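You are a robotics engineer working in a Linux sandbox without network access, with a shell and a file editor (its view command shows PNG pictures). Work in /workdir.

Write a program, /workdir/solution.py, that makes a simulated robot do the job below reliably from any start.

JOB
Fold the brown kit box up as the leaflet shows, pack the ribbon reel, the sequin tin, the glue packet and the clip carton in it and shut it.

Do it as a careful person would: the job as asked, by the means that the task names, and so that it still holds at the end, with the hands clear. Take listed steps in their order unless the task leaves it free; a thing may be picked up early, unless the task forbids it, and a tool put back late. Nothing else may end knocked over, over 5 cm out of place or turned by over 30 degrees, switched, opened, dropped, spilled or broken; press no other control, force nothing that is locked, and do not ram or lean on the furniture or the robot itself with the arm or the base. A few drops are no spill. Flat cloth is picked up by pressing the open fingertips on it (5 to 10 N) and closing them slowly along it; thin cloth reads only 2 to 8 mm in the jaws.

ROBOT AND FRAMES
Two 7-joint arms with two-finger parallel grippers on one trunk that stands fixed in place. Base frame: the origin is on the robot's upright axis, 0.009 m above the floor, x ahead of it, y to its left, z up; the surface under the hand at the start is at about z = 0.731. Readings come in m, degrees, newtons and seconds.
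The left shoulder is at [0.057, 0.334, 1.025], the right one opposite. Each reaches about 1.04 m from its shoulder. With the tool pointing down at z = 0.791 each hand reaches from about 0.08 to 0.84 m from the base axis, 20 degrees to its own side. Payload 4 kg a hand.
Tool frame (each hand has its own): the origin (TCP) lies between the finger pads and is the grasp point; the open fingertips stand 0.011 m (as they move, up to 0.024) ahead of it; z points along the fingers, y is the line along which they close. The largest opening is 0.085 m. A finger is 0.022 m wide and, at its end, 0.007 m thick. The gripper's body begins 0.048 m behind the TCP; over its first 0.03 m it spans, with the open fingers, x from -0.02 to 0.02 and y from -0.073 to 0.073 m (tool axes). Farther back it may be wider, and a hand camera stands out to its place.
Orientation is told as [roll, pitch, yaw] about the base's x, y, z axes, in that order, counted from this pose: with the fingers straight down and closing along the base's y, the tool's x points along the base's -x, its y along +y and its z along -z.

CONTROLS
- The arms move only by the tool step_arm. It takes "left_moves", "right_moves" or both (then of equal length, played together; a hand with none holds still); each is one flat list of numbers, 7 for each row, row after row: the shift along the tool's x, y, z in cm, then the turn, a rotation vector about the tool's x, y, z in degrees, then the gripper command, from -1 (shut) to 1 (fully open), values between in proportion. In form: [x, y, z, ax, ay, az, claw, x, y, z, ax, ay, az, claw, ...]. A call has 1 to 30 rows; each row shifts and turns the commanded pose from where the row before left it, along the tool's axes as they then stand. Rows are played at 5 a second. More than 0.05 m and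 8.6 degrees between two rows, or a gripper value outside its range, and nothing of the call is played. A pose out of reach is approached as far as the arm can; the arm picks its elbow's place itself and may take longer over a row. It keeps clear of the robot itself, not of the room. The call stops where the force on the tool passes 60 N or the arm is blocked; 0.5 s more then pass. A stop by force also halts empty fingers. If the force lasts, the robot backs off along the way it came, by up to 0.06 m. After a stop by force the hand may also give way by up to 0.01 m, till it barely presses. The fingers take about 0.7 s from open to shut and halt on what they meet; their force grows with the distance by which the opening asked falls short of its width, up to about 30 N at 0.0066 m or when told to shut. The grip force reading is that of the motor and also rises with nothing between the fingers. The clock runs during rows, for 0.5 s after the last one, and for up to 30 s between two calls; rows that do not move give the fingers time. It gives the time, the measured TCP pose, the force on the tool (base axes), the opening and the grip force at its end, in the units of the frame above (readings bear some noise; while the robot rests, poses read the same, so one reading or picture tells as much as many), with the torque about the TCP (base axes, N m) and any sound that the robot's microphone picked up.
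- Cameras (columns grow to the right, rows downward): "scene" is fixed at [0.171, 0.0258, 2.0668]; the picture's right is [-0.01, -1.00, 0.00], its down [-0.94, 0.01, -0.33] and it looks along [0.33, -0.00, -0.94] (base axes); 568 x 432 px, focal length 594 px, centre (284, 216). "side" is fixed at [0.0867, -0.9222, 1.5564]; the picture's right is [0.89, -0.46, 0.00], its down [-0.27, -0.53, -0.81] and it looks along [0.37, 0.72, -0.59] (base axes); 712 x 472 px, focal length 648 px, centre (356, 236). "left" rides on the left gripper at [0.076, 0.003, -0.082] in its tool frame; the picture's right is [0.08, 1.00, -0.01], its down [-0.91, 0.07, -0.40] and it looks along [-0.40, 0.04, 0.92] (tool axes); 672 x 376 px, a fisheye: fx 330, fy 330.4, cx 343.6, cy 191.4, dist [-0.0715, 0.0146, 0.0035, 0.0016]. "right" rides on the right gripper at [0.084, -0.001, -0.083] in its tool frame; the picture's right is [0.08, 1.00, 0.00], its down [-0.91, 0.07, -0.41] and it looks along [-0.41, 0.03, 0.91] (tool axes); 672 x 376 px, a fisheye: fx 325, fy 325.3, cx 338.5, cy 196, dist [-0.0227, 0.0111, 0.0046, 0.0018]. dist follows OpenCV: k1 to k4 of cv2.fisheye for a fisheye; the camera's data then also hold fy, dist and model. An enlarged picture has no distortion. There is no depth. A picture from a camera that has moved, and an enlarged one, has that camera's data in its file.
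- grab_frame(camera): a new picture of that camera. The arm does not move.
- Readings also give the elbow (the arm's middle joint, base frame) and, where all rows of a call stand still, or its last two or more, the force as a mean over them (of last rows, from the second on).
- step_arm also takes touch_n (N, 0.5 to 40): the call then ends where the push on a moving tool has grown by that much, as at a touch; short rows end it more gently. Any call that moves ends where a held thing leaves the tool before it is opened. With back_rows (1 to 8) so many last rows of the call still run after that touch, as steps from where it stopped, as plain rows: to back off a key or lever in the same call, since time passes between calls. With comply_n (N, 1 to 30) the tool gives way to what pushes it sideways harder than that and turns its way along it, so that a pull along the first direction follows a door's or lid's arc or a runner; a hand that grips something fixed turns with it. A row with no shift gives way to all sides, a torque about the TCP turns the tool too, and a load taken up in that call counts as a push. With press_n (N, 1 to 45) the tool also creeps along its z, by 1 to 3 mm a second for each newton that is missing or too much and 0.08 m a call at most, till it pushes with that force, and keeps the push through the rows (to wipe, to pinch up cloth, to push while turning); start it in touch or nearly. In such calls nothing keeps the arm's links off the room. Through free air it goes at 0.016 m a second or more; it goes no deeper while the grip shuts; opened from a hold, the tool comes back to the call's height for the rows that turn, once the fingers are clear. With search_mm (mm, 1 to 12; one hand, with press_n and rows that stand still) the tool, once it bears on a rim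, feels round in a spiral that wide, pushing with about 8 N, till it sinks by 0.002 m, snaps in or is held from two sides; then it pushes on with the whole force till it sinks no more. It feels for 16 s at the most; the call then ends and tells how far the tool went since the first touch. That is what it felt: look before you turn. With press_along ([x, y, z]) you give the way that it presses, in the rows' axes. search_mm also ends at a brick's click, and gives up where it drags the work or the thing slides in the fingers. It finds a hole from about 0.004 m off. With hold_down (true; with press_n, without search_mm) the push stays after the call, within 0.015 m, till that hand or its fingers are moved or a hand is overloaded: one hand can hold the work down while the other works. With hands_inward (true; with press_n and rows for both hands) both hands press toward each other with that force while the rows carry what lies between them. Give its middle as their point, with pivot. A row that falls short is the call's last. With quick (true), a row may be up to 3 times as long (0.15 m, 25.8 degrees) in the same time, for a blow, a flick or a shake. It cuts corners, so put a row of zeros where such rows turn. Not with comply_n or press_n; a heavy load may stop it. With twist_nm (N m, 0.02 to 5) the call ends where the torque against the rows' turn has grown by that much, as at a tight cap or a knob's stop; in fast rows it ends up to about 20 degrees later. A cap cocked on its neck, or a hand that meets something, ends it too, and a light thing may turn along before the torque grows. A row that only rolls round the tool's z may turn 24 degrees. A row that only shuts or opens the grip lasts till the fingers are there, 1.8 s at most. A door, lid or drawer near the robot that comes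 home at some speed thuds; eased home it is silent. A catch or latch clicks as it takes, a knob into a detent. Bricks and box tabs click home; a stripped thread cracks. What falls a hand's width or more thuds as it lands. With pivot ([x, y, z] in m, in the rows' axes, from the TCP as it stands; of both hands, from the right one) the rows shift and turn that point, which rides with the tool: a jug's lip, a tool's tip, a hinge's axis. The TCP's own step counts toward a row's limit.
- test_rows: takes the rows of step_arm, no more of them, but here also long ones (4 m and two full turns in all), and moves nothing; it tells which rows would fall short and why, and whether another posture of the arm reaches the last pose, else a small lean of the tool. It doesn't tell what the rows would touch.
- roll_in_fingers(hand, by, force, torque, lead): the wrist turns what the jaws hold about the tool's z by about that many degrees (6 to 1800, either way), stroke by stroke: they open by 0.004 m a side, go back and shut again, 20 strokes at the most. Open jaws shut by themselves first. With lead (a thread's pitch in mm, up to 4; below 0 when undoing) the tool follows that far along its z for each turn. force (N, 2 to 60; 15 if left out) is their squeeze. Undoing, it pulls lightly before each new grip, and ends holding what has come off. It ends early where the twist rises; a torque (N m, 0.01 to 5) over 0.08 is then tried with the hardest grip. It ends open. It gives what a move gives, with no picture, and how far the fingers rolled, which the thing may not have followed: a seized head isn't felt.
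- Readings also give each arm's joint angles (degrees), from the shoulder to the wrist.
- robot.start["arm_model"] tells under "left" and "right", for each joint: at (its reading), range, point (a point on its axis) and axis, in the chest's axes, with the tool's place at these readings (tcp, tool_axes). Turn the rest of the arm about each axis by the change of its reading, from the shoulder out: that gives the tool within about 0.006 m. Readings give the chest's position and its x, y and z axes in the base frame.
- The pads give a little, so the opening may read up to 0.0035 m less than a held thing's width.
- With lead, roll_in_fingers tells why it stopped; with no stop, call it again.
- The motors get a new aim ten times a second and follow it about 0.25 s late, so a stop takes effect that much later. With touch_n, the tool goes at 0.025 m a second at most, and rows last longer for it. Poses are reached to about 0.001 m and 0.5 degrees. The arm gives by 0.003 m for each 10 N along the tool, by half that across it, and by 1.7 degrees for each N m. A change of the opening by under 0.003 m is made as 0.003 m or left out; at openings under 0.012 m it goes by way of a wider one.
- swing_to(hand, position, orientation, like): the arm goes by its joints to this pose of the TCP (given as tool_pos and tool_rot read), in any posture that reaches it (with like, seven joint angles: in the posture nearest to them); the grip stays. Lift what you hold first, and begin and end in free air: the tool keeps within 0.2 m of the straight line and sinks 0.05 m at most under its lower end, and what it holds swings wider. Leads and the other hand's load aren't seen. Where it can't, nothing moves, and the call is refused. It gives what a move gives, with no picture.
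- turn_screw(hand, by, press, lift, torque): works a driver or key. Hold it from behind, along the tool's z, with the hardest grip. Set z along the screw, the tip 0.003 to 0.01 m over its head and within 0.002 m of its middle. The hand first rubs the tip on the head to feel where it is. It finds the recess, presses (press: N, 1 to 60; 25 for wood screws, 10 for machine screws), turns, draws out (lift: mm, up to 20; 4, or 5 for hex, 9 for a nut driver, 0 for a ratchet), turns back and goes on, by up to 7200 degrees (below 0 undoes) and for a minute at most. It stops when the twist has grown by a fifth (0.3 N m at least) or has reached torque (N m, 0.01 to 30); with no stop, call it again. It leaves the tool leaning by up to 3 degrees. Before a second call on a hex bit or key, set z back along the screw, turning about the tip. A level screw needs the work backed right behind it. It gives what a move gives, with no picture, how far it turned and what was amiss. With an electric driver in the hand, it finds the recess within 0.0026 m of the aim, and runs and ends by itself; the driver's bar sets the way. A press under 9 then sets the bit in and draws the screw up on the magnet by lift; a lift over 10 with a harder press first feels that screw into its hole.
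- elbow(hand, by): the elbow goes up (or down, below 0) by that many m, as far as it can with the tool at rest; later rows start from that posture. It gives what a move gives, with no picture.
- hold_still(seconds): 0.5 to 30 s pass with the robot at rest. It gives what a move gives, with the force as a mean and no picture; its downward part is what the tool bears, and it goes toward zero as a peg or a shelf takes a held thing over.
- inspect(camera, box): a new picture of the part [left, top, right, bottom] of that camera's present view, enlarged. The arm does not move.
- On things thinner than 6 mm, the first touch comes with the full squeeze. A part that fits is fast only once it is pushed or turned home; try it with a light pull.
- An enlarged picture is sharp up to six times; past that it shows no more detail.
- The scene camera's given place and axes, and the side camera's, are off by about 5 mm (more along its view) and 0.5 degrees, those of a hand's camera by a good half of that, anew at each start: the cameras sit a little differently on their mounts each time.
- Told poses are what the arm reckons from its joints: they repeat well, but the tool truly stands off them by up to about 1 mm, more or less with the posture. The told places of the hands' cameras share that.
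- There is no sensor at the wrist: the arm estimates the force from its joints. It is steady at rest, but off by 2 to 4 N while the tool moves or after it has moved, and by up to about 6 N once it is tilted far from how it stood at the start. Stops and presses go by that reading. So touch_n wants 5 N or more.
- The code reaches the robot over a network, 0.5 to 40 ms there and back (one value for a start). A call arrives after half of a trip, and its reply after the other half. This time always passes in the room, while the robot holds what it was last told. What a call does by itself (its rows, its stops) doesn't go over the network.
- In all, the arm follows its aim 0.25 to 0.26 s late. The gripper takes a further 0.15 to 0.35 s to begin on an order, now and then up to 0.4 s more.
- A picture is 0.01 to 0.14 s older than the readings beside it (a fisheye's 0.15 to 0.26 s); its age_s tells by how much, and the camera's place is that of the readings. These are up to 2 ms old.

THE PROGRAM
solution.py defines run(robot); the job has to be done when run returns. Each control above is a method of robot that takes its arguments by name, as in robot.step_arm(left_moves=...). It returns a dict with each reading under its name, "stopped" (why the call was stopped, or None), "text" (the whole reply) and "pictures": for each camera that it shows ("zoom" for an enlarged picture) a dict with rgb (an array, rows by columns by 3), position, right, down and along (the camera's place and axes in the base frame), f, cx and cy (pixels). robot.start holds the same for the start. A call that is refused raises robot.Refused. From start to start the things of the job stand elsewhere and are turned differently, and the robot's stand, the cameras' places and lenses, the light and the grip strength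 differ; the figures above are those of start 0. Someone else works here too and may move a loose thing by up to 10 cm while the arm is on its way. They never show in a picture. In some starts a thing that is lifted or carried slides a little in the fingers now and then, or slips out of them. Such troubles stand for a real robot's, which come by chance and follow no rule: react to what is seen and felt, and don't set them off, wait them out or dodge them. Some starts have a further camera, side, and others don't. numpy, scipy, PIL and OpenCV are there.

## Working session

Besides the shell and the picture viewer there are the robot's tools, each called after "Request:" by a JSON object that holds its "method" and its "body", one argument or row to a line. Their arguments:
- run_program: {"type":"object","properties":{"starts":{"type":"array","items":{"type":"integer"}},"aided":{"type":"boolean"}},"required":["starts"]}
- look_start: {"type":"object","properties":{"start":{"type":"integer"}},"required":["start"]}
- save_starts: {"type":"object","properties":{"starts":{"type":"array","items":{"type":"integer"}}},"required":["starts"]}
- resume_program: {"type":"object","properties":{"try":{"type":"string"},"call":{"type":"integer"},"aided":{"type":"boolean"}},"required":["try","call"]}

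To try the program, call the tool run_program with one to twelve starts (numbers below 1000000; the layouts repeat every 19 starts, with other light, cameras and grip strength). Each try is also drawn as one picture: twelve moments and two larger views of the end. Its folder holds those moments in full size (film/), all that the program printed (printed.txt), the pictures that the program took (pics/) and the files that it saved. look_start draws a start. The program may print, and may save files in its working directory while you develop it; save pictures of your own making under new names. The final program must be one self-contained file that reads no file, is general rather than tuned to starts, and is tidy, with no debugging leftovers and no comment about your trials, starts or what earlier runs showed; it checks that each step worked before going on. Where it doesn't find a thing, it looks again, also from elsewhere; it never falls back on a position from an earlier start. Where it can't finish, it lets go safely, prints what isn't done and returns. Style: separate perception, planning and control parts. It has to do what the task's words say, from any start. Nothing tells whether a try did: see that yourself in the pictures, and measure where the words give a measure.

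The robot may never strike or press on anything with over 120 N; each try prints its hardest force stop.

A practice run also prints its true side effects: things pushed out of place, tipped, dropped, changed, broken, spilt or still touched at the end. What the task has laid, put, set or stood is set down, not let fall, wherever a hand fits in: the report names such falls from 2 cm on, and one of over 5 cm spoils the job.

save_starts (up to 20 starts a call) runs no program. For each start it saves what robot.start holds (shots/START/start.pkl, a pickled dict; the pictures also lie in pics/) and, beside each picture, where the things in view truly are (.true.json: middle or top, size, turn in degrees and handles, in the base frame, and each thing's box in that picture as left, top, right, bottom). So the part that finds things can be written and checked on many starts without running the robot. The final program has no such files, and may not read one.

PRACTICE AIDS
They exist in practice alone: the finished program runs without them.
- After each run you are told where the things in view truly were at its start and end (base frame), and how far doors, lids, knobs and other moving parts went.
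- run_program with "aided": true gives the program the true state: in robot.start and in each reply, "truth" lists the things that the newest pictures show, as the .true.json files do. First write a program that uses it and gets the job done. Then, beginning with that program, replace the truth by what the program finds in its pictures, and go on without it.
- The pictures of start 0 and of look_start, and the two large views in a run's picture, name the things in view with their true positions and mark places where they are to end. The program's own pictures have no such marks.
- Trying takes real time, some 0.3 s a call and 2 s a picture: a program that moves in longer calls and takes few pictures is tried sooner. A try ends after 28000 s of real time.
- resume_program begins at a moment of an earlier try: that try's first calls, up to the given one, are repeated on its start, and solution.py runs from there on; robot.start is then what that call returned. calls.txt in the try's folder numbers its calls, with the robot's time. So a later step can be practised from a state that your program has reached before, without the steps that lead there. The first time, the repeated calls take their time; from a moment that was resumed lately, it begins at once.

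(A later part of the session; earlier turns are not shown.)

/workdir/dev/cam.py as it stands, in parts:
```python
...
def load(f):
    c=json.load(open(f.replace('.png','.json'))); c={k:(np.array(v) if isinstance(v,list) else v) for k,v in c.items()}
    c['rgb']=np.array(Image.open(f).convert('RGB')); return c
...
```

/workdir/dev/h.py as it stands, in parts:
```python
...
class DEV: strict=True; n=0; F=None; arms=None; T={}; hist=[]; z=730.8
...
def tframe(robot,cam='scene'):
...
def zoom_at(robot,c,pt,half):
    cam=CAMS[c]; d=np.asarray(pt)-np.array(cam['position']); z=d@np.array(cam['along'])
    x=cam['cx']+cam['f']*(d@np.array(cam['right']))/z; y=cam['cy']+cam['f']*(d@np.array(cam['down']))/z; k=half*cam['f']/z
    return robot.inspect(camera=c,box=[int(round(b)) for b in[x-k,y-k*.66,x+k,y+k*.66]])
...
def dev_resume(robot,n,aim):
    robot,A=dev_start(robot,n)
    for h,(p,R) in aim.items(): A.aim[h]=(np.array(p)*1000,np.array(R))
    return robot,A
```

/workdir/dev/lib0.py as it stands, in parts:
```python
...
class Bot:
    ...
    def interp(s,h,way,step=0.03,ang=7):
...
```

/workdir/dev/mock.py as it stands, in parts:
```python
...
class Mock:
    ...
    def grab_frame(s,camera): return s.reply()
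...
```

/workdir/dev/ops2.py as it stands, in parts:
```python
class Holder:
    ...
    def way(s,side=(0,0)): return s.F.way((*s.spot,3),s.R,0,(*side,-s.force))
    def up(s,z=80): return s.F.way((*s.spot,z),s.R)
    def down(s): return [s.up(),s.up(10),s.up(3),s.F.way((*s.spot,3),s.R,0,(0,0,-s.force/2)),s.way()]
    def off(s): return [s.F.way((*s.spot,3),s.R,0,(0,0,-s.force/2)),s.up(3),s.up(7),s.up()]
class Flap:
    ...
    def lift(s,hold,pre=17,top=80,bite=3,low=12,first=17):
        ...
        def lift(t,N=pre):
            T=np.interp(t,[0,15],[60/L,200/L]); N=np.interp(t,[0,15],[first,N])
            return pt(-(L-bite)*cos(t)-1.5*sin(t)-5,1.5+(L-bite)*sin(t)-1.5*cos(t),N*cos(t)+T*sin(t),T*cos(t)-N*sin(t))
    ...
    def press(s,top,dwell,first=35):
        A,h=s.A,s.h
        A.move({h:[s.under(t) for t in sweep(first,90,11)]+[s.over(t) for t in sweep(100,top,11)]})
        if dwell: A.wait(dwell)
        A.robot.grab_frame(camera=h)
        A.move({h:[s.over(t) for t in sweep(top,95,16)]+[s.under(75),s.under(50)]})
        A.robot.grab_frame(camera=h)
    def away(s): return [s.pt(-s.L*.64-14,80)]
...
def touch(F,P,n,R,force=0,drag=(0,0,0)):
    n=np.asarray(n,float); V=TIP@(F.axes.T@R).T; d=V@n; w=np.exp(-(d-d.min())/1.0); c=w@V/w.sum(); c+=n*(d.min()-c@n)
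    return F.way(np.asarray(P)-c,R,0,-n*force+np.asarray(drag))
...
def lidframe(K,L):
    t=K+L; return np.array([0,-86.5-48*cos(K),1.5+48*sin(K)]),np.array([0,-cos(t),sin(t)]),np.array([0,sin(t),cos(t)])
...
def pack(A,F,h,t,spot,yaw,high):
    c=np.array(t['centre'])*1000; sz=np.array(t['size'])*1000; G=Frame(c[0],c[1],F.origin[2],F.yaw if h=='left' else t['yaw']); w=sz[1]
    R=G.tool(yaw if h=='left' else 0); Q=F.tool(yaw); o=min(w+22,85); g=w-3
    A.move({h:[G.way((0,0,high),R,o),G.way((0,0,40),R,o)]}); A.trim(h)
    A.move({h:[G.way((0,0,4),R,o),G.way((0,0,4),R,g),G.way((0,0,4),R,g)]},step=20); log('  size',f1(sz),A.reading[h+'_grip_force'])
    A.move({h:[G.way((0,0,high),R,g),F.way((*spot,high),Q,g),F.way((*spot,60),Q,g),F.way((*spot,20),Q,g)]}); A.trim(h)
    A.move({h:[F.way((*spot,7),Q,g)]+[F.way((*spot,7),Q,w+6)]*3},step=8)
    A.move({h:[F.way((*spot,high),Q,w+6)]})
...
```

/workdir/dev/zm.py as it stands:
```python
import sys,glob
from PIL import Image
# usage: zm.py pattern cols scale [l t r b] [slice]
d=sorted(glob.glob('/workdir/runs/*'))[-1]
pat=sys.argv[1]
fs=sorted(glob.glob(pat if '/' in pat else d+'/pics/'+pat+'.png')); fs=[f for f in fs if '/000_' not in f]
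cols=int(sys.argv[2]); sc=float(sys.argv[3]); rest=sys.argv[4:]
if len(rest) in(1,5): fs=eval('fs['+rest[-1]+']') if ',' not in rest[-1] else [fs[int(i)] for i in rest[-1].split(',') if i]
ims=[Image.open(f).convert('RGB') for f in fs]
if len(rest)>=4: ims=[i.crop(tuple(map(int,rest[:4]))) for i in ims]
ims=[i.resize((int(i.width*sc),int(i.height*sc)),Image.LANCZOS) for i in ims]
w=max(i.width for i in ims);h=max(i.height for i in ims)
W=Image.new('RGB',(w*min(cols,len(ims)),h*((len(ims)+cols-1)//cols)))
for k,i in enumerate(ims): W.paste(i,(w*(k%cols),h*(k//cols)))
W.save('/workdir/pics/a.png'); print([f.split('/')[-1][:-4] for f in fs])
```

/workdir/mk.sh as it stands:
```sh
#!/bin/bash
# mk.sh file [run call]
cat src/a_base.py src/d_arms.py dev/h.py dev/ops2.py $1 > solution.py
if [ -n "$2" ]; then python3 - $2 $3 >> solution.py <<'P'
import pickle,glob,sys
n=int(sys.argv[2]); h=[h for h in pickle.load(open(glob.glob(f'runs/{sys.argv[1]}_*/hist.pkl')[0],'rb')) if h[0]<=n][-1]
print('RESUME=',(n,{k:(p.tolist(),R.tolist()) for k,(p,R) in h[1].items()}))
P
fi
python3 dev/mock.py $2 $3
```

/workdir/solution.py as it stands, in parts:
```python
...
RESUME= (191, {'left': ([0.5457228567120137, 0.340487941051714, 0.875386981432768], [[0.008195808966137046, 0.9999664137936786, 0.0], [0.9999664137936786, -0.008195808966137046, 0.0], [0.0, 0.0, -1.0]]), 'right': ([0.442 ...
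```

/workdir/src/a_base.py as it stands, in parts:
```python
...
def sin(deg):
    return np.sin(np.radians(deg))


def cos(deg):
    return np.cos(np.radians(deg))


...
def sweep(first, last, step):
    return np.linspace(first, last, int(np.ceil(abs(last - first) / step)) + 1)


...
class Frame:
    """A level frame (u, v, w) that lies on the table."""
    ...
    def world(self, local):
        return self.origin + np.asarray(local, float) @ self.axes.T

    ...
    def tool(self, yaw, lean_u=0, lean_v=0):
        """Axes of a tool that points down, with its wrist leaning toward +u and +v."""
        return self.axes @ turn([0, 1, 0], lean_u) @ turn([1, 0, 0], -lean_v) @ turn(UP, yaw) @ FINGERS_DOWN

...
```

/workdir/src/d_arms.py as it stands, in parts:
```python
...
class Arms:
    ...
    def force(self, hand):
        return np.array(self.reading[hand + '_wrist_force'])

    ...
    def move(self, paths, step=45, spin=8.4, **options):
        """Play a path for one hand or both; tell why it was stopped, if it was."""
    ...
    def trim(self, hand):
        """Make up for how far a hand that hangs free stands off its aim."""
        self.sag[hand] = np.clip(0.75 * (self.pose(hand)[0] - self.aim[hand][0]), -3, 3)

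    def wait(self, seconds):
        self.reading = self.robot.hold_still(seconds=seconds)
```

```bash
cd /workdir && cat >> dev/ops2.py <<'E'
def lidpt(F,K,L,r=147,f=1.0,drag=0,l=42,gap=0):
    t=K+L; P=np.array([0,-86.5-48*cos(K)-r*cos(t),1.5+48*sin(K)+r*sin(t)]); n=np.array([0,-sin(t),-cos(t)])
    return touch(F,P+(1.5+gap)*n,n,F.tool(-180,0,-l),f,(0,drag,0))
def raise_back(A,F,look,f0=72):
    h='right'; R=F.tool(-180,0,-42)
    def grip(K,w=0,r=19):
        L=min(K*.7,9); f=np.interp(K,[0,48],[f0+4,f0-4]); t=K+L
        return F.way((0,-86.5-48*cos(K)-162.2*cos(t)-r*cos(t+f),1.5+48*sin(K)+162.2*sin(t)+r*sin(t+f)),F.tool(-180,0,t+f-90),w)
    A.move({h:[grip(0,30,70),grip(0,30,55)]}); A.trim(h)
    A.move({h:[grip(0,30),grip(0,0),grip(0,0)]})
    A.move({h:[grip(K) for K in sweep(0,55,5)]}); A.wait(2); look()
    A.move({h:[grip(K) for K in sweep(55,15,6)]+[grip(15,36),grip(15,36),grip(15,36,75)]}); look()
    A.move({h:[F.way((0,-360,160),R),F.way((0,-350,45),R)]}); A.trim(h)
    A.move({h:[lidpt(F,K,0) for K in sweep(15,45,5)]}); look()
    A.move({h:[lidpt(F,K,(K-45)/4) for K in sweep(50,90,5)]}); look()
    A.wait(6)
    A.move({h:[lidpt(F,K,0) for K in sweep(90,30,7)]}); look()
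def cap(F,L,w=80,gap=0,up=0,f=1):
    e=90-L; lam=e+13
    zf=lambda v: 49.5+1.5/cos(e)+(v+86.5)*np.tan(np.radians(e))
    vf=-88-gap+80*cos(lam); P=np.array([0,vf,zf(vf)+up])-w/2*np.array([0,cos(lam),sin(lam)])
    return F.way(P,F.tool(-180,0,-lam),w,(0,f*sin(e),-f*cos(e)))
def flappt(F,R,L,f,N=0,r=32,gap=0):
    o,a,b=lidframe(90,L); d=a*cos(f)+b*sin(f); n=a*sin(f)-b*cos(f)
    return o+162.2*a+r*d+(1.5+gap)*n
E
cat > dev/e15.py <<'E'
def run(robot):
    robot,A=dev_resume(robot,*RESUME); F=DEV.F=Frame(543.4,100.7,730.8,-0.4)
    look=lambda: robot.grab_frame(camera='right')
    hold=Holder(A,Frame(542.2,101.7,730.8,-0.6),'left',(0,-200),F.tool(270,0,22),24)
    RR=F.tool(-270)
    near=Flap(A,F,'right',RR,(-76.5,-245),(1,0),39.8); far=Flap(A,F,'right',RR,(76.5,-245),(-1,0),39.8)
    near.lift(hold); near.press(169,6)
    A.move({'right':near.away()+[F.way((-100,-320,80),RR),F.way((120,-320,80),RR)]})
    far.F=F=tframe(robot,None)
    far.lift(hold); far.press(169,6)
    F=tframe(robot,None)
    flap=Flap(A,F,'right',F.tool(-180),(0,-296.7),(0,1),38.3)
    A.move({'right':far.away()+[F.way((100,-340,80),RR)]})
    flap.lift(hold); flap.press(118,3)
    A.move({'right':flap.away(),'left':hold.off()})
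    hold=Holder(A,F,'left',(0,10),F.tool(270,0,20),20)
    A.move({'left':[F.way((0,-200,110),hold.R),hold.up(110)]+hold.down()})
    F=tframe(robot,'right')
    raise_back(A,F,look)
    A.move({'left':hold.off()+[F.way((0,240,200),F.tool(180),85)],'right':[F.way((0,-370,80),F.tool(-180,0,-42)),F.way((0,-440,240),F.tool(-90),85)]})
    robot.grab_frame(camera='left'); T=dict(DEV.T); look(); T.update(DEV.T); T=T or {k:dict(centre=[.5,y,0],size=[.05]*3,yaw=-90) for k,y in(('ribbon reel',.33),('sequin tin',.33),('glue packet',-.35),('clip carton',-.35))}
    pack(A,F,'left',T['ribbon reel'],(-30,24),180,100)
    pack(A,F,'left',T['sequin tin'],(30,24),180,100)
    A.move({'left':[F.way((0,240,120),F.tool(270))]})
    pack(A,F,'right',T['glue packet'],(-30,-36),-90,240)
    pack(A,F,'right',T['clip carton'],(30,-36),-90,240)
    F=tframe(robot,'right')
    shut(robot,A,F)
E
cat >> dev/ops2.py <<'E'
def shut(robot,A,F):
    look=lambda: robot.grab_frame(camera='side'); R=F.tool(-180,0,-42); RL=F.tool(180,0,10)
    A.move({'right':[F.way((0,-360,240),R),F.way((0,-350,80),R)],'left':[F.way((0,200,100),RL)]}); A.trim('right')
    A.move({'left':[F.way((0,84,80),RL),F.way((0,84,56),RL)]}); A.trim('left'); A.move({'left':[F.way((0,84,51),RL,0,(0,0,-15))]})
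    A.move({'right':[lidpt(F,K,(K-30)/6) for K in sweep(30,90,7)]}); look()
    for Ls in((18,26,34),(40,46,52),(58,64)):
        A.move({'right':[lidpt(F,90,L,np.interp(L,[10,60],[147,125])) for L in Ls]}); look()
        if np.linalg.norm(A.force('right'))>10: return
    A.move({'right':[lidpt(F,90,64,r,l=39) for r in (110,95,80,70)]+[cap(F,64,w,4) for w in(0,15,30,45,60,72,80,80)]}); look()
    A.move({'right':[cap(F,68,80,2),cap(F,71,80,0)]}); zoom_at(robot,'side',F.world((0,0,70)),160)
    A.move({'left':[F.way((0,84,51),RL),F.way((0,86,56),RL),F.way((0,120,60),RL)]}); look()
    RV=F.tool(180)
    def push(L,f,N,gap=0): return F.way(flappt(F,RV,L,f,r=38.3)+[0,13+gap,-9],RV,0,(0,-N,0))
    A.move({'left':[push(71,68,0,12),push(71,68,0),push(71,80,1),push(71,90,2),push(71,102,2.7)]},step=6); zoom_at(robot,'side',F.world((0,0,70)),160)
    A.move({'right':[cap(F,75),cap(F,80,f=3)]},step=4); look()
    if np.linalg.norm(A.force('right'))>12: return
    A.move({'left':[F.way((0,115,62),RV)]})
    A.move({'right':[cap(F,85,f=2),cap(F,90,f=3)]},step=4); look()
    A.move({'right':[cap(F,92,f=10)]},step=4); look(); A.wait(8)
    A.move({'right':[cap(F,90,gap=3,f=0),cap(F,90,gap=5,up=80,f=0)]}); look()
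    A.wait(25)
    zoom_at(robot,'side',F.world((0,0,40)),160)
E
./mk.sh dev/e15.py 030 117
```

```text
call 5 press:251 clearance 7.7 link2 base 13 reach 406..474
call 8 press:254 clearance 7.7 link2 base 0 reach 418..474
call 15 press:251 clearance 7.8 link2 base 13 reach 571..644
call 18 press:254 clearance 7.8 link2 base 0 reach 571..632
call 80 shut:399 clearance 6.6 link2 finger 2 reach 536..542
call 82 shut:399 clearance 5.8 link2 finger 0 reach 542..544
mock ok: calls 103 time 188
```

```bash
cd /workdir && python3 - <<'E'
s=open('dev/ops2.py').read()
i=s.index('def shut(')
s=s[:i]+'''def shut(robot,A,F):
    look=lambda: robot.grab_frame(camera='side'); R=F.tool(-180,0,-42); RL=F.tool(270,0,25)
    A.move({'right':[F.way((0,-360,240),R),F.way((0,-350,80),R)],'left':[F.way((0,200,100),RL)]}); A.trim('right')
    A.move({'left':[F.way((0,92,80),RL),F.way((0,92,56),RL)]}); A.trim('left'); A.move({'left':[F.way((0,92,48),RL,0,(0,0,-15))]})
    A.move({'right':[lidpt(F,K,(K-30)/6) for K in sweep(30,90,7)]}); look()
    for Ls in((18,26,34),(40,46,52),(58,64)):
        A.move({'right':[lidpt(F,90,L,np.interp(L,[10,60],[147,110])) for L in Ls]}); look()
        if np.linalg.norm(A.force('right'))>10: return
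    A.move({'right':[lidpt(F,90,64,r,l=39) for r in (95,80,70)]+[cap(F,64,w,4) for w in(0,15,30,45,60,72,80,80)]}); look()
    A.move({'right':[cap(F,66,80,0)]}); zoom_at(robot,'side',F.world((0,0,70)),160)
    A.move({'left':[F.way((0,92,49),RL),F.way((0,94,56),RL),F.way((0,125,60),RL)]})
    A.move({'right':[cap(F,71,80,0)]}); look()
    RV=F.tool(270,0,10)
    def push(L,f,N,gap=0): return F.way(flappt(F,RV,L,f,r=38.3)+[0,10+gap,-10],RV,0,(0,-N,0))
    A.move({'left':[push(71,68,0,12),push(71,68,0),push(71,80,1),push(71,90,2),push(71,102,2.7)]},step=6); zoom_at(robot,'side',F.world((0,0,70)),160)
    A.move({'right':[cap(F,75),cap(F,80,f=3)]},step=4); look()
    if np.linalg.norm(A.force('right'))>12: return
    A.move({'left':[F.way((0,115,62),RV)]})
    A.move({'right':[cap(F,85,f=2),cap(F,90,f=3)]},step=4); look()
    A.move({'right':[cap(F,92,f=10)]},step=4); look(); A.wait(8)
    A.move({'right':[cap(F,90,gap=3,f=0),cap(F,90,gap=5,up=80,f=0)]}); look()
    A.wait(25)
    zoom_at(robot,'side',F.world((0,0,40)),160)
'''
open('dev/ops2.py','w').write(s)
E
./mk.sh dev/e15.py 030 117
```

```text
call 5 press:251 clearance 7.7 link2 base 13 reach 406..474
call 8 press:254 clearance 7.7 link2 base 0 reach 418..474
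call 15 press:251 clearance 7.8 link2 base 13 reach 571..644
call 18 press:254 clearance 7.8 link2 base 0 reach 571..632
mock ok: calls 104 time 188
```

Request:
{"method": "resume_program", "body": {
  "try": "030_start0",
  "call": 117,
  "aided": true
}}

```text
start 0: the program crashed; ended at 354 s after 101 calls; force stops 0; side effects: none; picture: runs/044_start0/film.png
truly, at the start (base frame, m): brown kit box middle [0.594, 0.102, 0.732], turned 177.0 degrees; ribbon reel middle [0.512, 0.345, 0.74], turned -66.0 degrees; brown kit box inside top [0.594, 0.1, 0.734], turned 177.0 degrees; sequin tin middle [0.617, 0.333, 0.74], turned -93.0 degrees; glue packet middle [0.485, -0.352, 0.74], turned -113.0 degrees; clip carton middle [0.649, -0.341, 0.739], turned -75.0 degrees; brown kit box lid flap middle [0.58, -0.215, 0.732], turned to 0.0 degrees (shut 90.0, open 0.0); brown kit box right lid wing middle [0.489, -0.113, 0.732], turned to 0.0 degrees (shut 90.0, open 0.0); brown kit box lid middle [0.585, -0.114, 0.732], turned to 0.0 degrees (shut 90.0, open 0.0); brown kit box right front ear middle [0.494, 0.219, 0.732], turned to -0.0 degrees (shut 90.0, open 0.0); brown kit box left lid wing middle [0.68, -0.121, 0.732], turned to 0.0 degrees (shut 90.0, open 0.0); brown kit box right back ear middle [0.484, -0.003, 0.732], turned to 0.0 degrees (shut 90.0, open 0.0); brown kit box inner wall middle [0.602, 0.267, 0.732], turned to 0.0 degrees (shut 90.0, open 0.0); brown kit box wall top middle [0.6, 0.24, 0.732], turned to -0.0 degrees (shut 90.0, open 0.0); brown kit box back wall middle [0.589, -0.009, 0.732], turned to -0.0 degrees (shut 90.0, open 0.0); brown kit box front wall middle [0.599, 0.213, 0.732], turned to -0.0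 degrees (shut 90.0, open 0.0)
truly, at the end (base frame, m): brown kit box middle [0.544, 0.105, 0.732], turned -180.0 degrees; ribbon reel middle [0.513, 0.13, 0.743], turned -66.0 degrees; brown kit box inside top [0.544, 0.104, 0.734], turned -180.0 degrees; sequin tin middle [0.574, 0.129, 0.743], turned -93.0 degrees; brown kit box wall top middle [0.544, 0.189, 0.78], turned to 90.6 degrees (shut 90.0, open 0.0); brown kit box lid flap middle [0.544, 0.181, 0.763], turned to 87.8 degrees (shut 90.0, open 0.0); brown kit box front wall middle [0.544, 0.192, 0.756], turned to 89.4 degrees (shut 90.0, open 0.0); brown kit box inner wall middle [0.544, 0.185, 0.756], turned to 88.6 degrees (shut 90.0, open 0.0); brown kit box left front ear middle [0.596, 0.189, 0.756], turned to 89.6 degrees (shut 90.0, open 0.0); brown kit box lid middle [0.544, 0.098, 0.781], turned to 91.7 degrees (shut 90.0, open 0.0); brown kit box back wall middle [0.544, 0.018, 0.756], turned to 87.3 degrees (shut 90.0, open 0.0); brown kit box left back ear middle [0.599, 0.022, 0.756], turned to 89.4 degrees (shut 90.0, open 0.0); brown kit box right back ear middle [0.49, 0.022, 0.756], turned to 89.4 degrees (shut 90.0, open 0.0); brown kit box left lid wing middle [0.618, 0.102, 0.763], turned to 98.8 degrees (shut 90.0, open 0.0); brown kit box right lid wing middle [0.47, 0.102, 0.763], turned to 98.5 degrees (shut 90.0, open 0.0); brown kit box left side middle [0.626, 0.106, 0.756], turned to 89.4 degrees (shut 90.0, open 0.0)
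truly, parts that move: brown kit box lid flap turns from 90 (shut) to 0 (open) degrees: 0 at the start, 0 to 120.3 on the way, 87.8 at the end; brown kit box right lid wing turns from 90 (shut) to 0 (open) degrees: 0 at the start, 0 to 167 on the way, 98.5 at the end; brown kit box lid turns from 90 (shut) to 0 (open) degrees: 0 at the start, -0.1 to 91.8 on the way, 91.7 at the end; brown kit box right front ear turns from 90 (shut) to 0 (open) degrees: -0 at the start, -0 to 89.6 on the way, 89.6 at the end; brown kit box left lid wing turns from 90 (shut) to 0 (open) degrees: 0 at the start, 0 to 168 on the way, 98.8 at the end; brown kit box right back ear turns from 90 (shut) to 0 (open) degrees: 0 at the start, 0 to 90 on the way, 89.4 at the end; brown kit box inner wall turns from 90 (shut) to 0 (open) degrees: 0 at the start, 0 to 88.6 on the way, 88.6 at the end; brown kit box wall top turns from 90 (shut) to 0 (open) degrees: -0 at the start, -0 to 90.8 on the way, 90.6 at the end
Traceback (most recent call last):
  File "solution.py", line 443, in run
    shut(robot,A,F)
    ~~~~^^^^^^^^^^^
  File "solution.py", line 413, in shut
    A.move({'right':[cap(F,90,gap=3,f=0),cap(F,90,gap=5,up=80,f=0)]}); look()
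    ~~~~~~^^^^^^^^^^^^^^^^^^^^^^^^^^^^^^^^^^^^^^^^^^^^^^^^^^^^^^^^^^^
  File "solution.py", line 146, in move
    self.reading = self.robot.step_arm(**rows, **options)
                   ~~~~~~~~~~~~~~~~~~~^^^^^^^^^^^^^^^^^^^
  File "solution.py", line 194, in call
    if DEV.strict and r.get('stopped') and 'touch_n' not in kw: raise SystemError('stopped')
                                                                ^^^^^^^^^^^^^^^^^^^^^^^^^^^^
SystemError: stopped
```

```bash
cd /workdir && sed -e 's/front wall=[0-9.]*, //; s/inner wall=[0-9.]*, //; s/wall top=[0-9.]*//; s/[a-z]* front ear=[0-9.]*, //g; s/[a-z]* side=[0-9.]*, //g' runs/044_start0/log.txt | grep -v pack | cut -c1-260; python3 dev/zm.py '*zoom' 2 1 -2:
```

```text
#118 lift |r -128.1,-245.2,3.7 
#119 lift |l -0.7,-200.3,6.8 e=15.5,-2.7,25.2 f=-6.9,-4.8,-31.7 |r -121.6,-245.3,-0.5 e=-13.0,0.6,-1.8 f=20.2,-0.1,-4.0 
#120 lift |l 0.0,-200.4,6.7 e=9.5,-4.4,23.4 f=-1.1,-3.2,-30.4 |r -92.3,-245.7,37.4 e=-4.0,1.1,3.6 f=9.3,-1.3,-11.4 
#121 lift |l 0.0,-200.4,6.7 e=6.3,-5.2,22.6 f=3.8,-3.5,-30.6 |r -135.9,-244.1,12.5 
#122 press |r -54.1,-244.0,8.5 e=-0.8,1.3,1.5 f=4.2,-0.7,-3.8 
#123 press 
#124 press grab_frame right T: left back ear=81.9, right back ear=86.6, right lid wing=167.0, 
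#125 press |r -116.5,-244.4,16.5 
#126 press grab_frame right T: left back ear=81.9, right back ear=86.6, right lid wing=98.7, 
#127 run |r 119.6,-319.1,78.4 e=-0.1,0.8,-1.8 f=1.8,1.0,-1.1 
   frame 542.8,100.7,0.0 8
#128 lift |r 128.4,-243.9,3.3 
#129 lift |l -0.7,-200.6,6.5 e=-3.5,-7.8,19.9 f=15.0,-3.8,-32.8 |r 120.2,-245.0,-0.5 e=15.6,-0.8,9.8 f=-24.1,0.7,-6.2 
#130 lift |l -0.8,-200.5,6.5 e=3.1,-6.1,21.6 f=6.6,-2.4,-30.2 |r 88.8,-245.0,38.2 e=8.3,1.1,13.0 f=-7.1,0.2,-15.9 
#131 lift |l -0.8,-200.5,6.5 e=6.3,-5.4,22.4 f=2.9,-3.0,-30.9 |r 137.4,-244.6,13.4 e=1.3,1.0,0.7 f=1.1,-0.4,-0.8 
#132 press |r 53.1,-245.1,8.7 e=2.6,0.8,2.6 f=-1.8,0.0,-4.9 
#133 press 
#134 press grab_frame right T: left back ear=81.9, left lid wing=168.0, right back ear=86.6, right lid wing=98.7, 
#135 press |r 116.3,-244.8,16.0 
#136 press grab_frame right T: left back ear=81.9, left lid wing=99.2, right back ear=86.6, right lid wing=98.7, right side=90.7
   frame 543.4,100.7,-0.2 8
#137 run |r 100.8,-340.3,79.6 e=1.0,0.3,-1.1 f=1.3,-0.9,1.3 
#138 lift |r 0.8,-346.3,3.2 e=1.2,1.3,-1.5 f=1.1,-1.3,-0.7 
#139 lift |l -0.6,-200.5,6.5 e=9.0,5.3,20.4 f=3.1,-16.5,-31.7 |r -0.9,-341.1,-0.2 e=2.3,-17.0,1.9 f=1.7,23.3,-8.8 
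#140 lift |l -0.6,-200.6,6.6 e=7.1,-1.9,21.9 f=2.9,-7.6,-31.7 |r -0.9,-306.8,38.5 e=4.0,-1.9,8.4 f=2.1,6.7,-17.3 
#141 lift |l -0.6,-200.5,6.7 e=6.3,-5.3,22.6 f=2.6,-3.7,-31.0 |r -0.0,-355.2,12.0 e=0.9,0.6,-1.1 f=0.5,-1.6,-0.3 
#142 press |r -0.3,-294.3,21.3 e=1.4,0.9,-0.1 f=1.8,2.8,-2.3 
#143 press 
#144 press grab_frame right T: left back ear=81.9, left lid wing=99.2, lid flap=120.3, right back ear=86.6, right lid wing=98.7, 
#145 press |r -0.0,-334.7,14.8 e=0.9,1.6,-1.7 f=0.1,-1.4,-0.3 
#146 press grab_frame right T: left back ear=81.9, left lid wing=99.2, lid flap=67.8, right back ear=86.6, right lid wing=98.7, 
#147 run |l -1.6,-198.4,78.0 e=1.1,0.5,-2.0 f=-1.4,-0.9,2.4 |r 0.4,-335.1,79.4 e=1.3,0.9,-1.7 f=0.4,-0.7,0.6 
#148 run |l 0.1,10.6,5.9 e=4.6,-1.6,13.8 f=-1.0,0.5,-25.6 
#149 run grab_frame right T: left back ear=81.9, lid flap=67.8, right back ear=86.5, 
   frame 543.4,101.3,-0.3 6
#150 raise_back |r -0.4,-310.1,54.6 e=0.5,0.8,-1.4 f=0.8,0.0,-1.5 w=30.0 
#151 raise_back |r -0.1,-301.8,19.4 e=0.3,0.1,-1.5 f=0.3,0.9,0.0 w=2.7 
#152 raise_back |r -0.9,-174.0,200.3 e=-0.2,-1.0,-1.3 f=-0.4,-1.9,3.0 w=2.7 
#153 raise_back 
#154 <lambda> grab_frame right T: back wall=53.2, left back ear=86.6, left lid wing=99.2, lid=11.0, lid flap=67.5, right back ear=87.8, 
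#155 raise_back |r 0.8,-271.6,153.7 e=1.1,0.1,-1.6 f=1.0,-0.9,0.1 w=35.9 
#156 <lambda> grab_frame right T: back wall=20.1, left back ear=81.9, lid flap=67.9, right back ear=86.6, 
#157 raise_back |r 0.7,-349.5,45.3 e=1.1,1.1,-0.8 f=1.0,-1.6,-0.6 
#158 raise_back |r -0.3,-230.4,124.2 
#159 <lambda> grab_frame right T: left back ear=85.2, left lid wing=99.2, lid=6.0, lid flap=67.9, right back ear=86.9, right lid wing=98.6, 
#160 raise_back |r -0.5,-63.3,187.7 
#161 <lambda> grab_frame right T: back wall=90.5, left lid wing=99.2, lid=10.3, lid flap=67.9, right back ear=90.0, right lid wing=98.6, 
#162 raise_back 
#163 raise_back |r -0.2,-260.8,84.4 
#164 <lambda> grab_frame right T: back wall=40.5, left back ear=85.2, lid flap=67.9, right back ear=86.9, right lid wing=98.6, 
#165 run |l -0.5,239.8,198.8 w=85.0 |r 1.1,-440.9,238.3 e=1.9,-0.1,-2.1 f=1.2,-1.6,1.2 w=84.6 
#166 run grab_frame left T: left lid wing=99.1, lid flap=67.9, right lid wing=98.6, 
#167 <lambda> grab_frame right T: left lid wing=99.1, lid flap=67.9, right back ear=86.9, right lid wing=98.6, 
  size 53.0,53.0,18.0 16.6
  size 51.0,51.0,19.0 17.0
#178 run |l -0.8,239.4,121.3 
  size 47.0,38.0,19.0 5.8
  size 51.0,33.0,18.0 7.7
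#189 run grab_frame right T: back wall=40.2, left back ear=85.2, left lid wing=99.1, lid flap=67.9, right lid wing=98.6, 
   frame 543.9,101.3,-0.1 4
#190 shut |l -0.3,199.3,101.0 |r 0.3,-349.9,77.8 e=1.2,0.6,-3.4 f=2.8,-2.2,0.0 
#191 shut |l -0.5,90.9,56.8 
#192 shut |l -1.8,93.1,47.4 e=1.9,0.1,6.4 f=-1.8,-1.5,-13.0 
#193 shut |r 0.3,-67.1,189.5 e=1.4,-0.8,-0.9 f=2.7,-1.6,0.5 
#194 <lambda> grab_frame side T: back wall=90.5, left lid wing=99.1, lid=8.8, lid flap=67.9, right lid wing=98.6, 
#195 shut |r 0.5,-19.2,155.4 e=1.7,-0.4,-1.2 f=1.9,1.0,0.0 
#196 <lambda> grab_frame side T: back wall=90.5, left lid wing=99.1, lid=32.6, lid flap=67.9, right lid wing=98.6, 
#197 shut |r 0.5,5.1,123.4 e=1.7,-0.2,-2.1 f=0.9,0.2,-1.8 
#198 <lambda> grab_frame side T: back wall=90.5, left lid wing=99.1, lid=50.8, lid flap=67.9, right lid wing=98.6, 
#199 shut |r 0.2,15.0,102.8 e=1.4,-0.4,-1.5 f=0.8,0.0,-0.7 
#200 <lambda> grab_frame side T: back wall=90.5, left lid wing=99.1, lid=62.5, lid flap=67.9, right lid wing=98.6, 
#201 shut |r 0.3,-61.2,57.6 e=1.4,0.3,1.6 f=1.7,-1.8,-5.2 w=81.5 
#202 <lambda> grab_frame side T: back wall=84.4, left back ear=89.2, left lid wing=98.8, lid=70.3, lid flap=64.9, right back ear=89.3, right lid wing=98.5, 
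#203 shut |r 0.4,-57.4,57.0 e=1.5,-0.8,-0.3 f=3.2,0.1,-3.3 w=81.5 
#204 shut inspect side T: back wall=88.5, left back ear=89.5, left lid wing=98.8, lid=68.0, lid flap=64.9, right back ear=89.5, right lid wing=98.5, 
#205 shut |l -0.3,125.6,59.9 
#206 shut |r 0.3,-54.8,54.5 e=1.4,-0.1,-0.6 f=1.9,1.7,-4.3 w=81.5 
#207 <lambda> grab_frame side T: back wall=90.5, left back ear=90.0, left lid wing=98.8, lid=70.3, lid flap=64.9, right back ear=90.0, right lid wing=98.5, 
#208 shut |l 0.1,81.9,53.8 
#209 shut inspect side T: back wall=90.3, left back ear=89.8, left lid wing=98.8, lid=69.5, lid flap=105.2, right back ear=89.8, right lid wing=98.5, 
#210 shut |r 0.9,-54.3,52.3 e=2.4,-2.4,2.8 f=3.2,3.4,-8.9 w=82.3 
#211 <lambda> grab_frame side T: back wall=90.5, left back ear=90.0, left lid wing=98.8, lid=76.6, lid flap=111.3, right back ear=90.0, right lid wing=98.5, 
#212 shut |l -0.2,116.0,61.5 
#213 shut |r 1.3,-52.3,45.4 e=2.8,-2.2,2.3 f=1.7,2.8,-7.2 w=81.9 
#214 <lambda> grab_frame side T: back wall=90.5, left back ear=90.0, left lid wing=98.8, lid=88.5, lid flap=91.6, right back ear=90.0, right lid wing=98.5, 
#215 shut |r 1.1,-53.0,42.7 e=3.9,-1.9,6.2 f=1.6,3.3,-13.7 w=81.5 
#216 <lambda> grab_frame side T: back wall=90.5, left back ear=90.0, left lid wing=98.8, lid=91.8, lid flap=88.5, right back ear=90.0, right lid wing=98.5, 
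#217 shut 
#218 shut |r 1.6,-54.7,115.7 e=2.4,-0.3,-8.7 f=1.0,-0.8,-0.4 w=79.6 stopped in row 3 (right hand): the held thing left the tool; the commanded pose is now the
['249_zoom', '254_zoom']
```

View /workdir/pics/a.png

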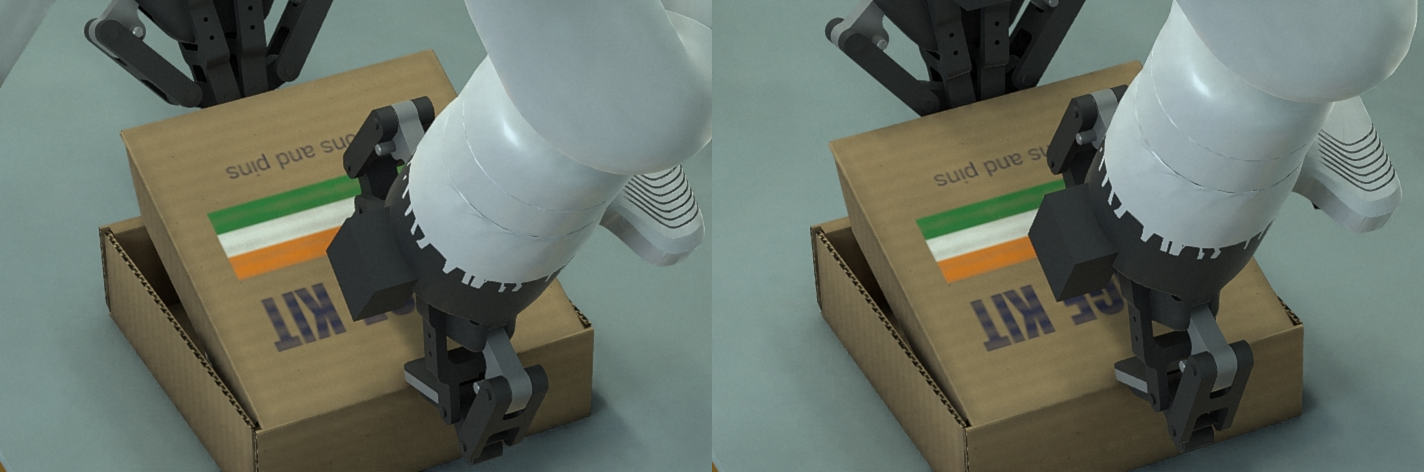

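```bash
cd /workdir
cat dev/cam.py dev/top.py dev/rect.py; cat dev/e4.py dev/e6.py dev/e7.py
```

```text
import numpy as np, json, cv2
from PIL import Image
def load(f):
    c=json.load(open(f.replace('.png','.json'))); c={k:(np.array(v) if isinstance(v,list) else v) for k,v in c.items()}
    c['rgb']=np.array(Image.open(f).convert('RGB')); return c
def project(c,P):
    d=np.asarray(P)-c['position']; x,y,z=d@c['right'],d@c['down'],d@c['along']
    if c.get('model')=='fisheye':
        r=np.hypot(x,y)+1e-12; t=np.arctan2(r,z); k=c['dist']; td=t*(1+k[0]*t**2+k[1]*t**4+k[2]*t**6+k[3]*t**8)
        return np.stack([c['cx']+c['f']*td*x/r,c['cy']+c['fy']*td*y/r],-1)
    return np.stack([c['cx']+c['f']*x/z,c['cy']+c.get('fy',c['f'])*y/z],-1)
import sys,pickle,glob; sys.path.insert(0,'dev')
from cam import *
res=0.0035
x=np.arange(0.95,0.1,-res); y=np.arange(0.65,-0.6,-res)
tiles=[]
for s in range(19):
    d=pickle.load(open(f'shots/{s}/start.pkl','rb')); T={t['name']:t for t in json.load(open(f'shots/{s}/pics/000_scene.true.json'))['things']}
    z=T['brown kit box']['foot_top_z'][0]
    P=np.stack(np.broadcast_arrays(x[:,None],y[None,:],z),-1)
    c=d['pictures']['scene']; m=project(c,P).astype(np.float32)
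    im=cv2.remap(c['rgb'],m[...,0],m[...,1],cv2.INTER_LINEAR)
    for xx in(0.3,0.5,0.7): im[int((0.95-xx)/res),::4]=(255,0,0)
    im[::4,int(0.65/res)]=(255,0,0)
    cv2.putText(im,str(s),(5,235),0,0.8,(255,255,0),2); tiles.append(im)
    print(s,z,np.round(c['position'],2),round(c['f']),'side' in d['pictures'],np.round(d['left_tool_pos'],2),np.round(d['right_tool_pos'],2),np.round(d['left_joint angles']).astype(int),np.round(d['right_joint angles']).astype(int),d['chest position'][2])
tiles.append(tiles[0]*0)
Image.fromarray(np.vstack([np.hstack(tiles[i*5:i*5+5]) for i in range(4)])).save('pics/a.png')
import sys; sys.path.insert(0,'dev')
from cam import *
a=np.radians(-2.57); U=np.array([np.cos(a),np.sin(a),0]); V=np.array([-np.sin(a),np.cos(a),0]); O=np.array([0.5943,0.102,0.7337])
res=0.00025
u=np.arange(-0.15,0.15,res); v=np.arange(-0.36,0.22,res)
P=O+u[:,None,None]*U+v[None,:,None]*V
for f in ['runs/002_start0/pics/007_zoom.png','runs/002_start0/pics/008_zoom.png','runs/003_start0/pics/002_zoom.png','runs/003_start0/pics/003_zoom.png','runs/002_start0/pics/010_zoom.png']:
    c=load(f); m=project(c,P).astype(np.float32)-0.5
    im=cv2.remap(c['rgb'],m[...,0],m[...,1],cv2.INTER_LINEAR).astype(float)
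    s=(im[...,0]-im[...,2])
    s=cv2.GaussianBlur(s,(0,0),1)
    hi=np.median(s[s>15]); lo=np.median(s[s<-3])
    mask=(s>(hi+lo)/2).astype(np.uint8)
    cs,_=cv2.findContours(mask,cv2.RETR_LIST,cv2.CHAIN_APPROX_NONE)
    print(f)
    for k in sorted(cs,key=cv2.contourArea)[::-1][:4]:
        if cv2.contourArea(k)<500: continue
        p=cv2.approxPolyDP(k,3,True)[:,0]
        if len(p)>8 and cv2.contourArea(k)<50000: continue
        print(' '.join(f'({u[j]*1000:.1f},{v[i]*1000:.1f})' for i,j in p))
def run(robot):
    robot,A=dev_start(robot,6); F=DEV.F=Frame(540.5,100.9,730.8,-1.0)
    hold=Holder(A,F,'right',(0,-30),F.tool(-180,0,-30)); RL=F.tool(270)
    near=Flap(A,F,'left',RL,(-81.5,20),(1,0),47.3); far=Flap(A,F,'left',RL,(81.5,20),(-1,0),47.3)
    A.move({"left":[F.way((-70,100,100),F.tool(180)),F.way((-140,100,80),RL)],'right':hold.down()})
    near.lift(hold); near.press(134,5)
    A.move({'left':near.away()+[F.way((-100,130,80),RL),F.way((120,130,80),RL)]})
    far.lift(hold); far.press(134,5)
    A.move({'left':far.away()+[F.way((120,130,80),RL)]})
    F=tframe(robot,None)
    ear(A,F,'left',RL,1,1,160,0)
    A.move({'left':[F.way((0,140,80),RL)]})
    ear(A,F,'left',RL,-1,1,160,0)
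    RL=F.tool(180)
    A.move({'left':[F.way((0,190,90),RL)]})
    zoom_at(robot,'side',F.world((0,60,20)),170); F=tframe(robot,None)
    Flap(A,F,'left',RL,(0,86.5),(0,-1),100.5).lift(hold,6,75,4,25)
    def look(z=0):
        robot.grab_frame(camera='left')
    look()
    roll(A,F,RL,look)
def run(robot):
    robot,A=dev_resume(robot,*RESUME); F=DEV.F=Frame(540.2,100.7,730.8,-0.7)
    look=lambda: robot.grab_frame(camera='right')
    h='right'; R=F.tool(0,-8); RL=F.tool(180,7)
    def pt(z,w): return F.way((-45,83.5,z),R,w)
    A.move({h:[pt(24,15)]*3+[pt(16,15)]}); look()
    for i in range(3):
        A.move({h:[pt(15.7,0)]*2}); log(A.reading['right_grip_force'],[l for l in A.reading['text'].split('\n') if not l.startswith(('left_','right_','chest','time'))],[k for k in A.reading if not k.startswith(('left_','right_','chest','time'))]); look()
    A.move({'left':[F.way((45,82,52),RL,0,(0,0,-42))]},step=10); look()
    A.move({'left':[F.way((45,82,65),RL)]}); A.move({h:[pt(16,40)]*3}); look()
def run(robot):
    robot,A=dev_resume(robot,*RESUME); F=DEV.F=Frame(542,102,730.8,-1)
    look=lambda: robot.grab_frame(camera='left')
    R=F.tool(0,-8); RL=F.tool(180)
    def txt(): log([l for l in A.reading['text'].split('\n') if not l.startswith(('left','right','chest','time'))])
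    A.move({'right':[F.way((-46,83,90),R,40),F.way((-45,-130,110),F.tool(0)),F.way((0,-130,110),F.tool(-130)),F.way((0,-130,110),F.tool(-270))]})
    A.move({'left':[F.way((0,78,65),RL)]}); A.trim('left'); look()
    for f in (12,25,40):
        A.move({'left':[F.way((0,78,52),RL,0,(0,0,-f))]},step=10); txt(); look()
    A.wait(6); txt(); look()
    A.move({'left':[F.way((0,78,52),RL),F.way((0,78,90),RL)]}); look()
    F=tframe(robot,None)
    hold=Holder(A,F,'left',(0,10),F.tool(270,0,10),20)
    A.move({'left':hold.down()})
    RR=F.tool(-270)
    ear(A,F,'right',RR,1,-1,160,0)
    A.move({'right':[F.way((0,-140,80),RR)]})
    ear(A,F,'right',RR,-1,-1,160,0)
    A.move({'right':[F.way((-140,-260,80),RR)],'left':hold.off()})
    hold=Holder(A,F,'left',(0,-200),F.tool(270,0,22))
    A.move({'left':[hold.up(110)]+hold.down()})
    F=tframe(robot,'right')
```

```bash
cd /workdir && python3 dev/top.py | cut -c1-150; python3 - <<'E'
import json
for s in range(19):
    T={}
    import glob
    for f in glob.glob(f'shots/{s}/pics/*.true.json'):
        T.update({t['name']:t for t in json.load(open(f))['things']})
    b=T['brown kit box']
    print(s,[round(x*1000) for x in b['centre'][:2]],round((b['yaw'])%360-180),[(k[:4],[round(x*1000) for x in T[k]['centre'][:2]]) for k in('ribbon reel','sequin tin','glue packet','clip carton') if k in T])
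E
```

```text
0 0.731 [0.17 0.03 2.07] 594 True [0.46 0.28 1.01] [ 0.51 -0.2   0.97] [-40  34 -75  93  33  79 140] [-14  33 -50  87  26  72 141] 1.0247
1 0.733 [ 0.13 -0.05  1.74] 497 True [0.48 0.25 1.02] [ 0.45 -0.11  1.06] [-20  23 -44  89  16  75 154] [  7  22 -34  80  12  81 139] 1.0248
2 0.748 [ 0.25 -0.11  1.77] 408 True [0.54 0.43 1.03] [ 0.53 -0.14  1.  ] [  26   38   73   78  -36   89 -137] [  0  34 -39  76  21  78 141] 1.0246
3 0.736 [ 0.18 -0.07  1.76] 501 True [0.49 0.23 1.06] [ 0.48 -0.25  1.01] [-27  36 -75  79  35  90 136] [-33  37 -75  89  36  81 136] 1.0247
4 0.73 [0.14 0.1  1.72] 514 True [0.54 0.54 0.97] [ 0.46 -0.06  0.97] [  -2   36   37   77  -22   74 -140] [ 21  29 -21  85  11  68 136] 1.0247
5 0.731 [0.53 0.13 2.16] 496 True [0.49 0.23 1.02] [ 0.52 -0.16  1.04] [-20  30 -54  85  24  77 145] [ -5  31 -43  74  21  82 143] 1.0248
6 0.74 [0.12 0.08 2.09] 594 True [0.46 0.3  1.05] [ 0.52 -0.14  1.03] [-40  24 -65  90  22  80 153] [  1  31 -36  74  18  80 144] 1.0248
7 0.741 [ 0.05 -0.    2.1 ] 594 True [0.48 0.25 0.99] [ 0.44 -0.13  1.05] [-13  23 -34  93  13  68 157] [  1  22 -39  84  14  79 140] 1.0249
8 0.739 [ 0.76 -0.13  1.78] 438 True [0.49 0.23 1.  ] [ 0.52 -0.16  0.99] [-22  30 -56  88  26  76 144] [ -8  34 -48  80  25  76 139] 1.0246
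9 0.735 [ 0.21 -0.02  1.73] 518 True [0.54 0.29 0.98] [ 0.44 -0.14  1.05] [-25  36 -50  83  28  74 152] [ -1  20 -39  86  12  79 142] 1.0248
10 0.734 [ 0.09 -0.05  1.74] 482 True [0.51 0.19 0.97] [ 0.51 -0.2   1.03] [ -7  32 -40  86  21  70 144] [-17  33 -58  79  28  82 140] 1.0248
11 0.735 [ 0.71 -0.11  2.17] 520 True [0.47 0.28 1.08] [ 0.52 -0.14  1.03] [-14  16 -28  84   8  82 165] [  1  32 -38  72  19  82 143] 1.0248
12 0.731 [ 0.24 -0.05  1.73] 464 True [0.49 0.23 0.99] [ 0.51 -0.19  0.98] [-27  36 -67  90  34  77 136] [-13  33 -49  86  26  73 141] 1.0248
13 0.746 [0.45 0.02 2.16] 594 True [0.37 0.04 1.03] [ 0.45 -0.36  1.07] [ 44  18   2  88  -1  74 138] [  49   23   78   91  -22   85 -149] 1.0247
14 0.733 [0.73 0.06 1.77] 594 True [0.51 0.2  0.98] [ 0.52 -0.3   1.03] [-15  34 -52  86  27  74 140] [-34  39 -72  80  37  87 144] 1.0248
15 0.735 [ 0.68 -0.25  2.11] 594 True [0.51 0.19 1.03] [ 0.49 -0.23  1.02] [ -8  28 -41  80  18  79 147] [-25  34 -65  85  30  81 139] 1.0248
16 0.736 [ 0.6  -0.14  1.81] 368 True [0.54 0.32 1.01] [ 0.51 -0.18  1.04] [-28  32 -49  81  24  77 159] [ -7  29 -41  77  19  81 146] 1.0248
17 0.742 [ 0.19 -0.21  1.73] 489 True [0.44 0.13 1.06] [ 0.49 -0.24  1.04] [  3  20 -34  84  11  80 142] [-27  31 -64  84  28  82 142] 1.0248
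18 0.742 [0.17 0.13 1.78] 499 True [0.49 0.23 0.98] [ 0.5  -0.34  0.98] [-21  33 -56  90  28  72 141] [-42  39 -72  91  38  78 146] 1.0249
0 [594, 102] -3 [('ribb', [512, 345]), ('sequ', [617, 333]), ('glue', [485, -352]), ('clip', [649, -341])]
1 [425, 105] -24 [('ribb', [437, 362]), ('sequ', [529, 384]), ('glue', [398, -291]), ('clip', [497, -324])]
2 [464, 129] -41 [('ribb', [392, 374]), ('sequ', [503, 413]), ('glue', [439, -256]), ('clip', [590, -278])]
3 [509, 63] 1 [('ribb', [453, 348]), ('sequ', [614, 291]), ('glue', [398, -414]), ('clip', [515, -374])]
4 [480, 219] 10 [('ribb', [449, 468]), ('sequ', [593, 451]), ('glue', [513, -182]), ('clip', [595, -218])]
5 [566, 78] -23 [('ribb', [589, 318]), ('sequ', [649, 340]), ('glue', [446, -397]), ('clip', [590, -331])]
6 [571, 144] -11 [('ribb', [495, 440]), ('sequ', [611, 382]), ('glue', [430, -262]), ('clip', [603, -318])]
7 [478, 134] -10 [('ribb', [378, 349]), ('sequ', [514, 401]), ('glue', [433, -349]), ('clip', [496, -291])]
8 [495, 39] -8 [('ribb', [504, 297]), ('sequ', [570, 335]), ('glue', [510, -346]), ('clip', [681, -387])]
9 [525, 90] -6 [('ribb', [485, 348]), ('sequ', [612, 324]), ('glue', [431, -283]), ('clip', [517, -340])]
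10 [458, 40] 11 [('ribb', [376, 302]), ('sequ', [474, 297]), ('glue', [438, -360]), ('clip', [518, -384])]
11 [513, 107] 2 [('ribb', [486, 347]), ('sequ', [589, 344]), ('glue', [527, -273]), ('clip', [693, -331])]
12 [586, 27] 1 [('ribb', [523, 307]), ('sequ', [608, 289]), ('glue', [522, -372]), ('clip', [608, -402])]
13 [373, -49] -5 [('ribb', [380, 196]), ('sequ', [483, 193]), ('glue', [317, -467]), ('clip', [434, -461])]
14 [609, 18] 2 [('ribb', [469, 292]), ('sequ', [599, 257]), ('glue', [537, -398]), ('clip', [656, -409])]
15 [503, 14] -26 [('ribb', [410, 281]), ('sequ', [520, 280]), ('glue', [389, -439]), ('clip', [532, -380])]
16 [540, 69] 13 [('ribb', [492, 365]), ('sequ', [595, 346]), ('glue', [557, -316]), ('clip', [718, -345])]
17 [443, 17] -13 [('ribb', [374, 291]), ('sequ', [505, 226]), ('glue', [392, -389]), ('clip', [492, -356])]
18 [434, 99] -50 [('ribb', [403, 329]), ('sequ', [537, 410]), ('glue', [438, -278]), ('clip', [544, -301])]
```

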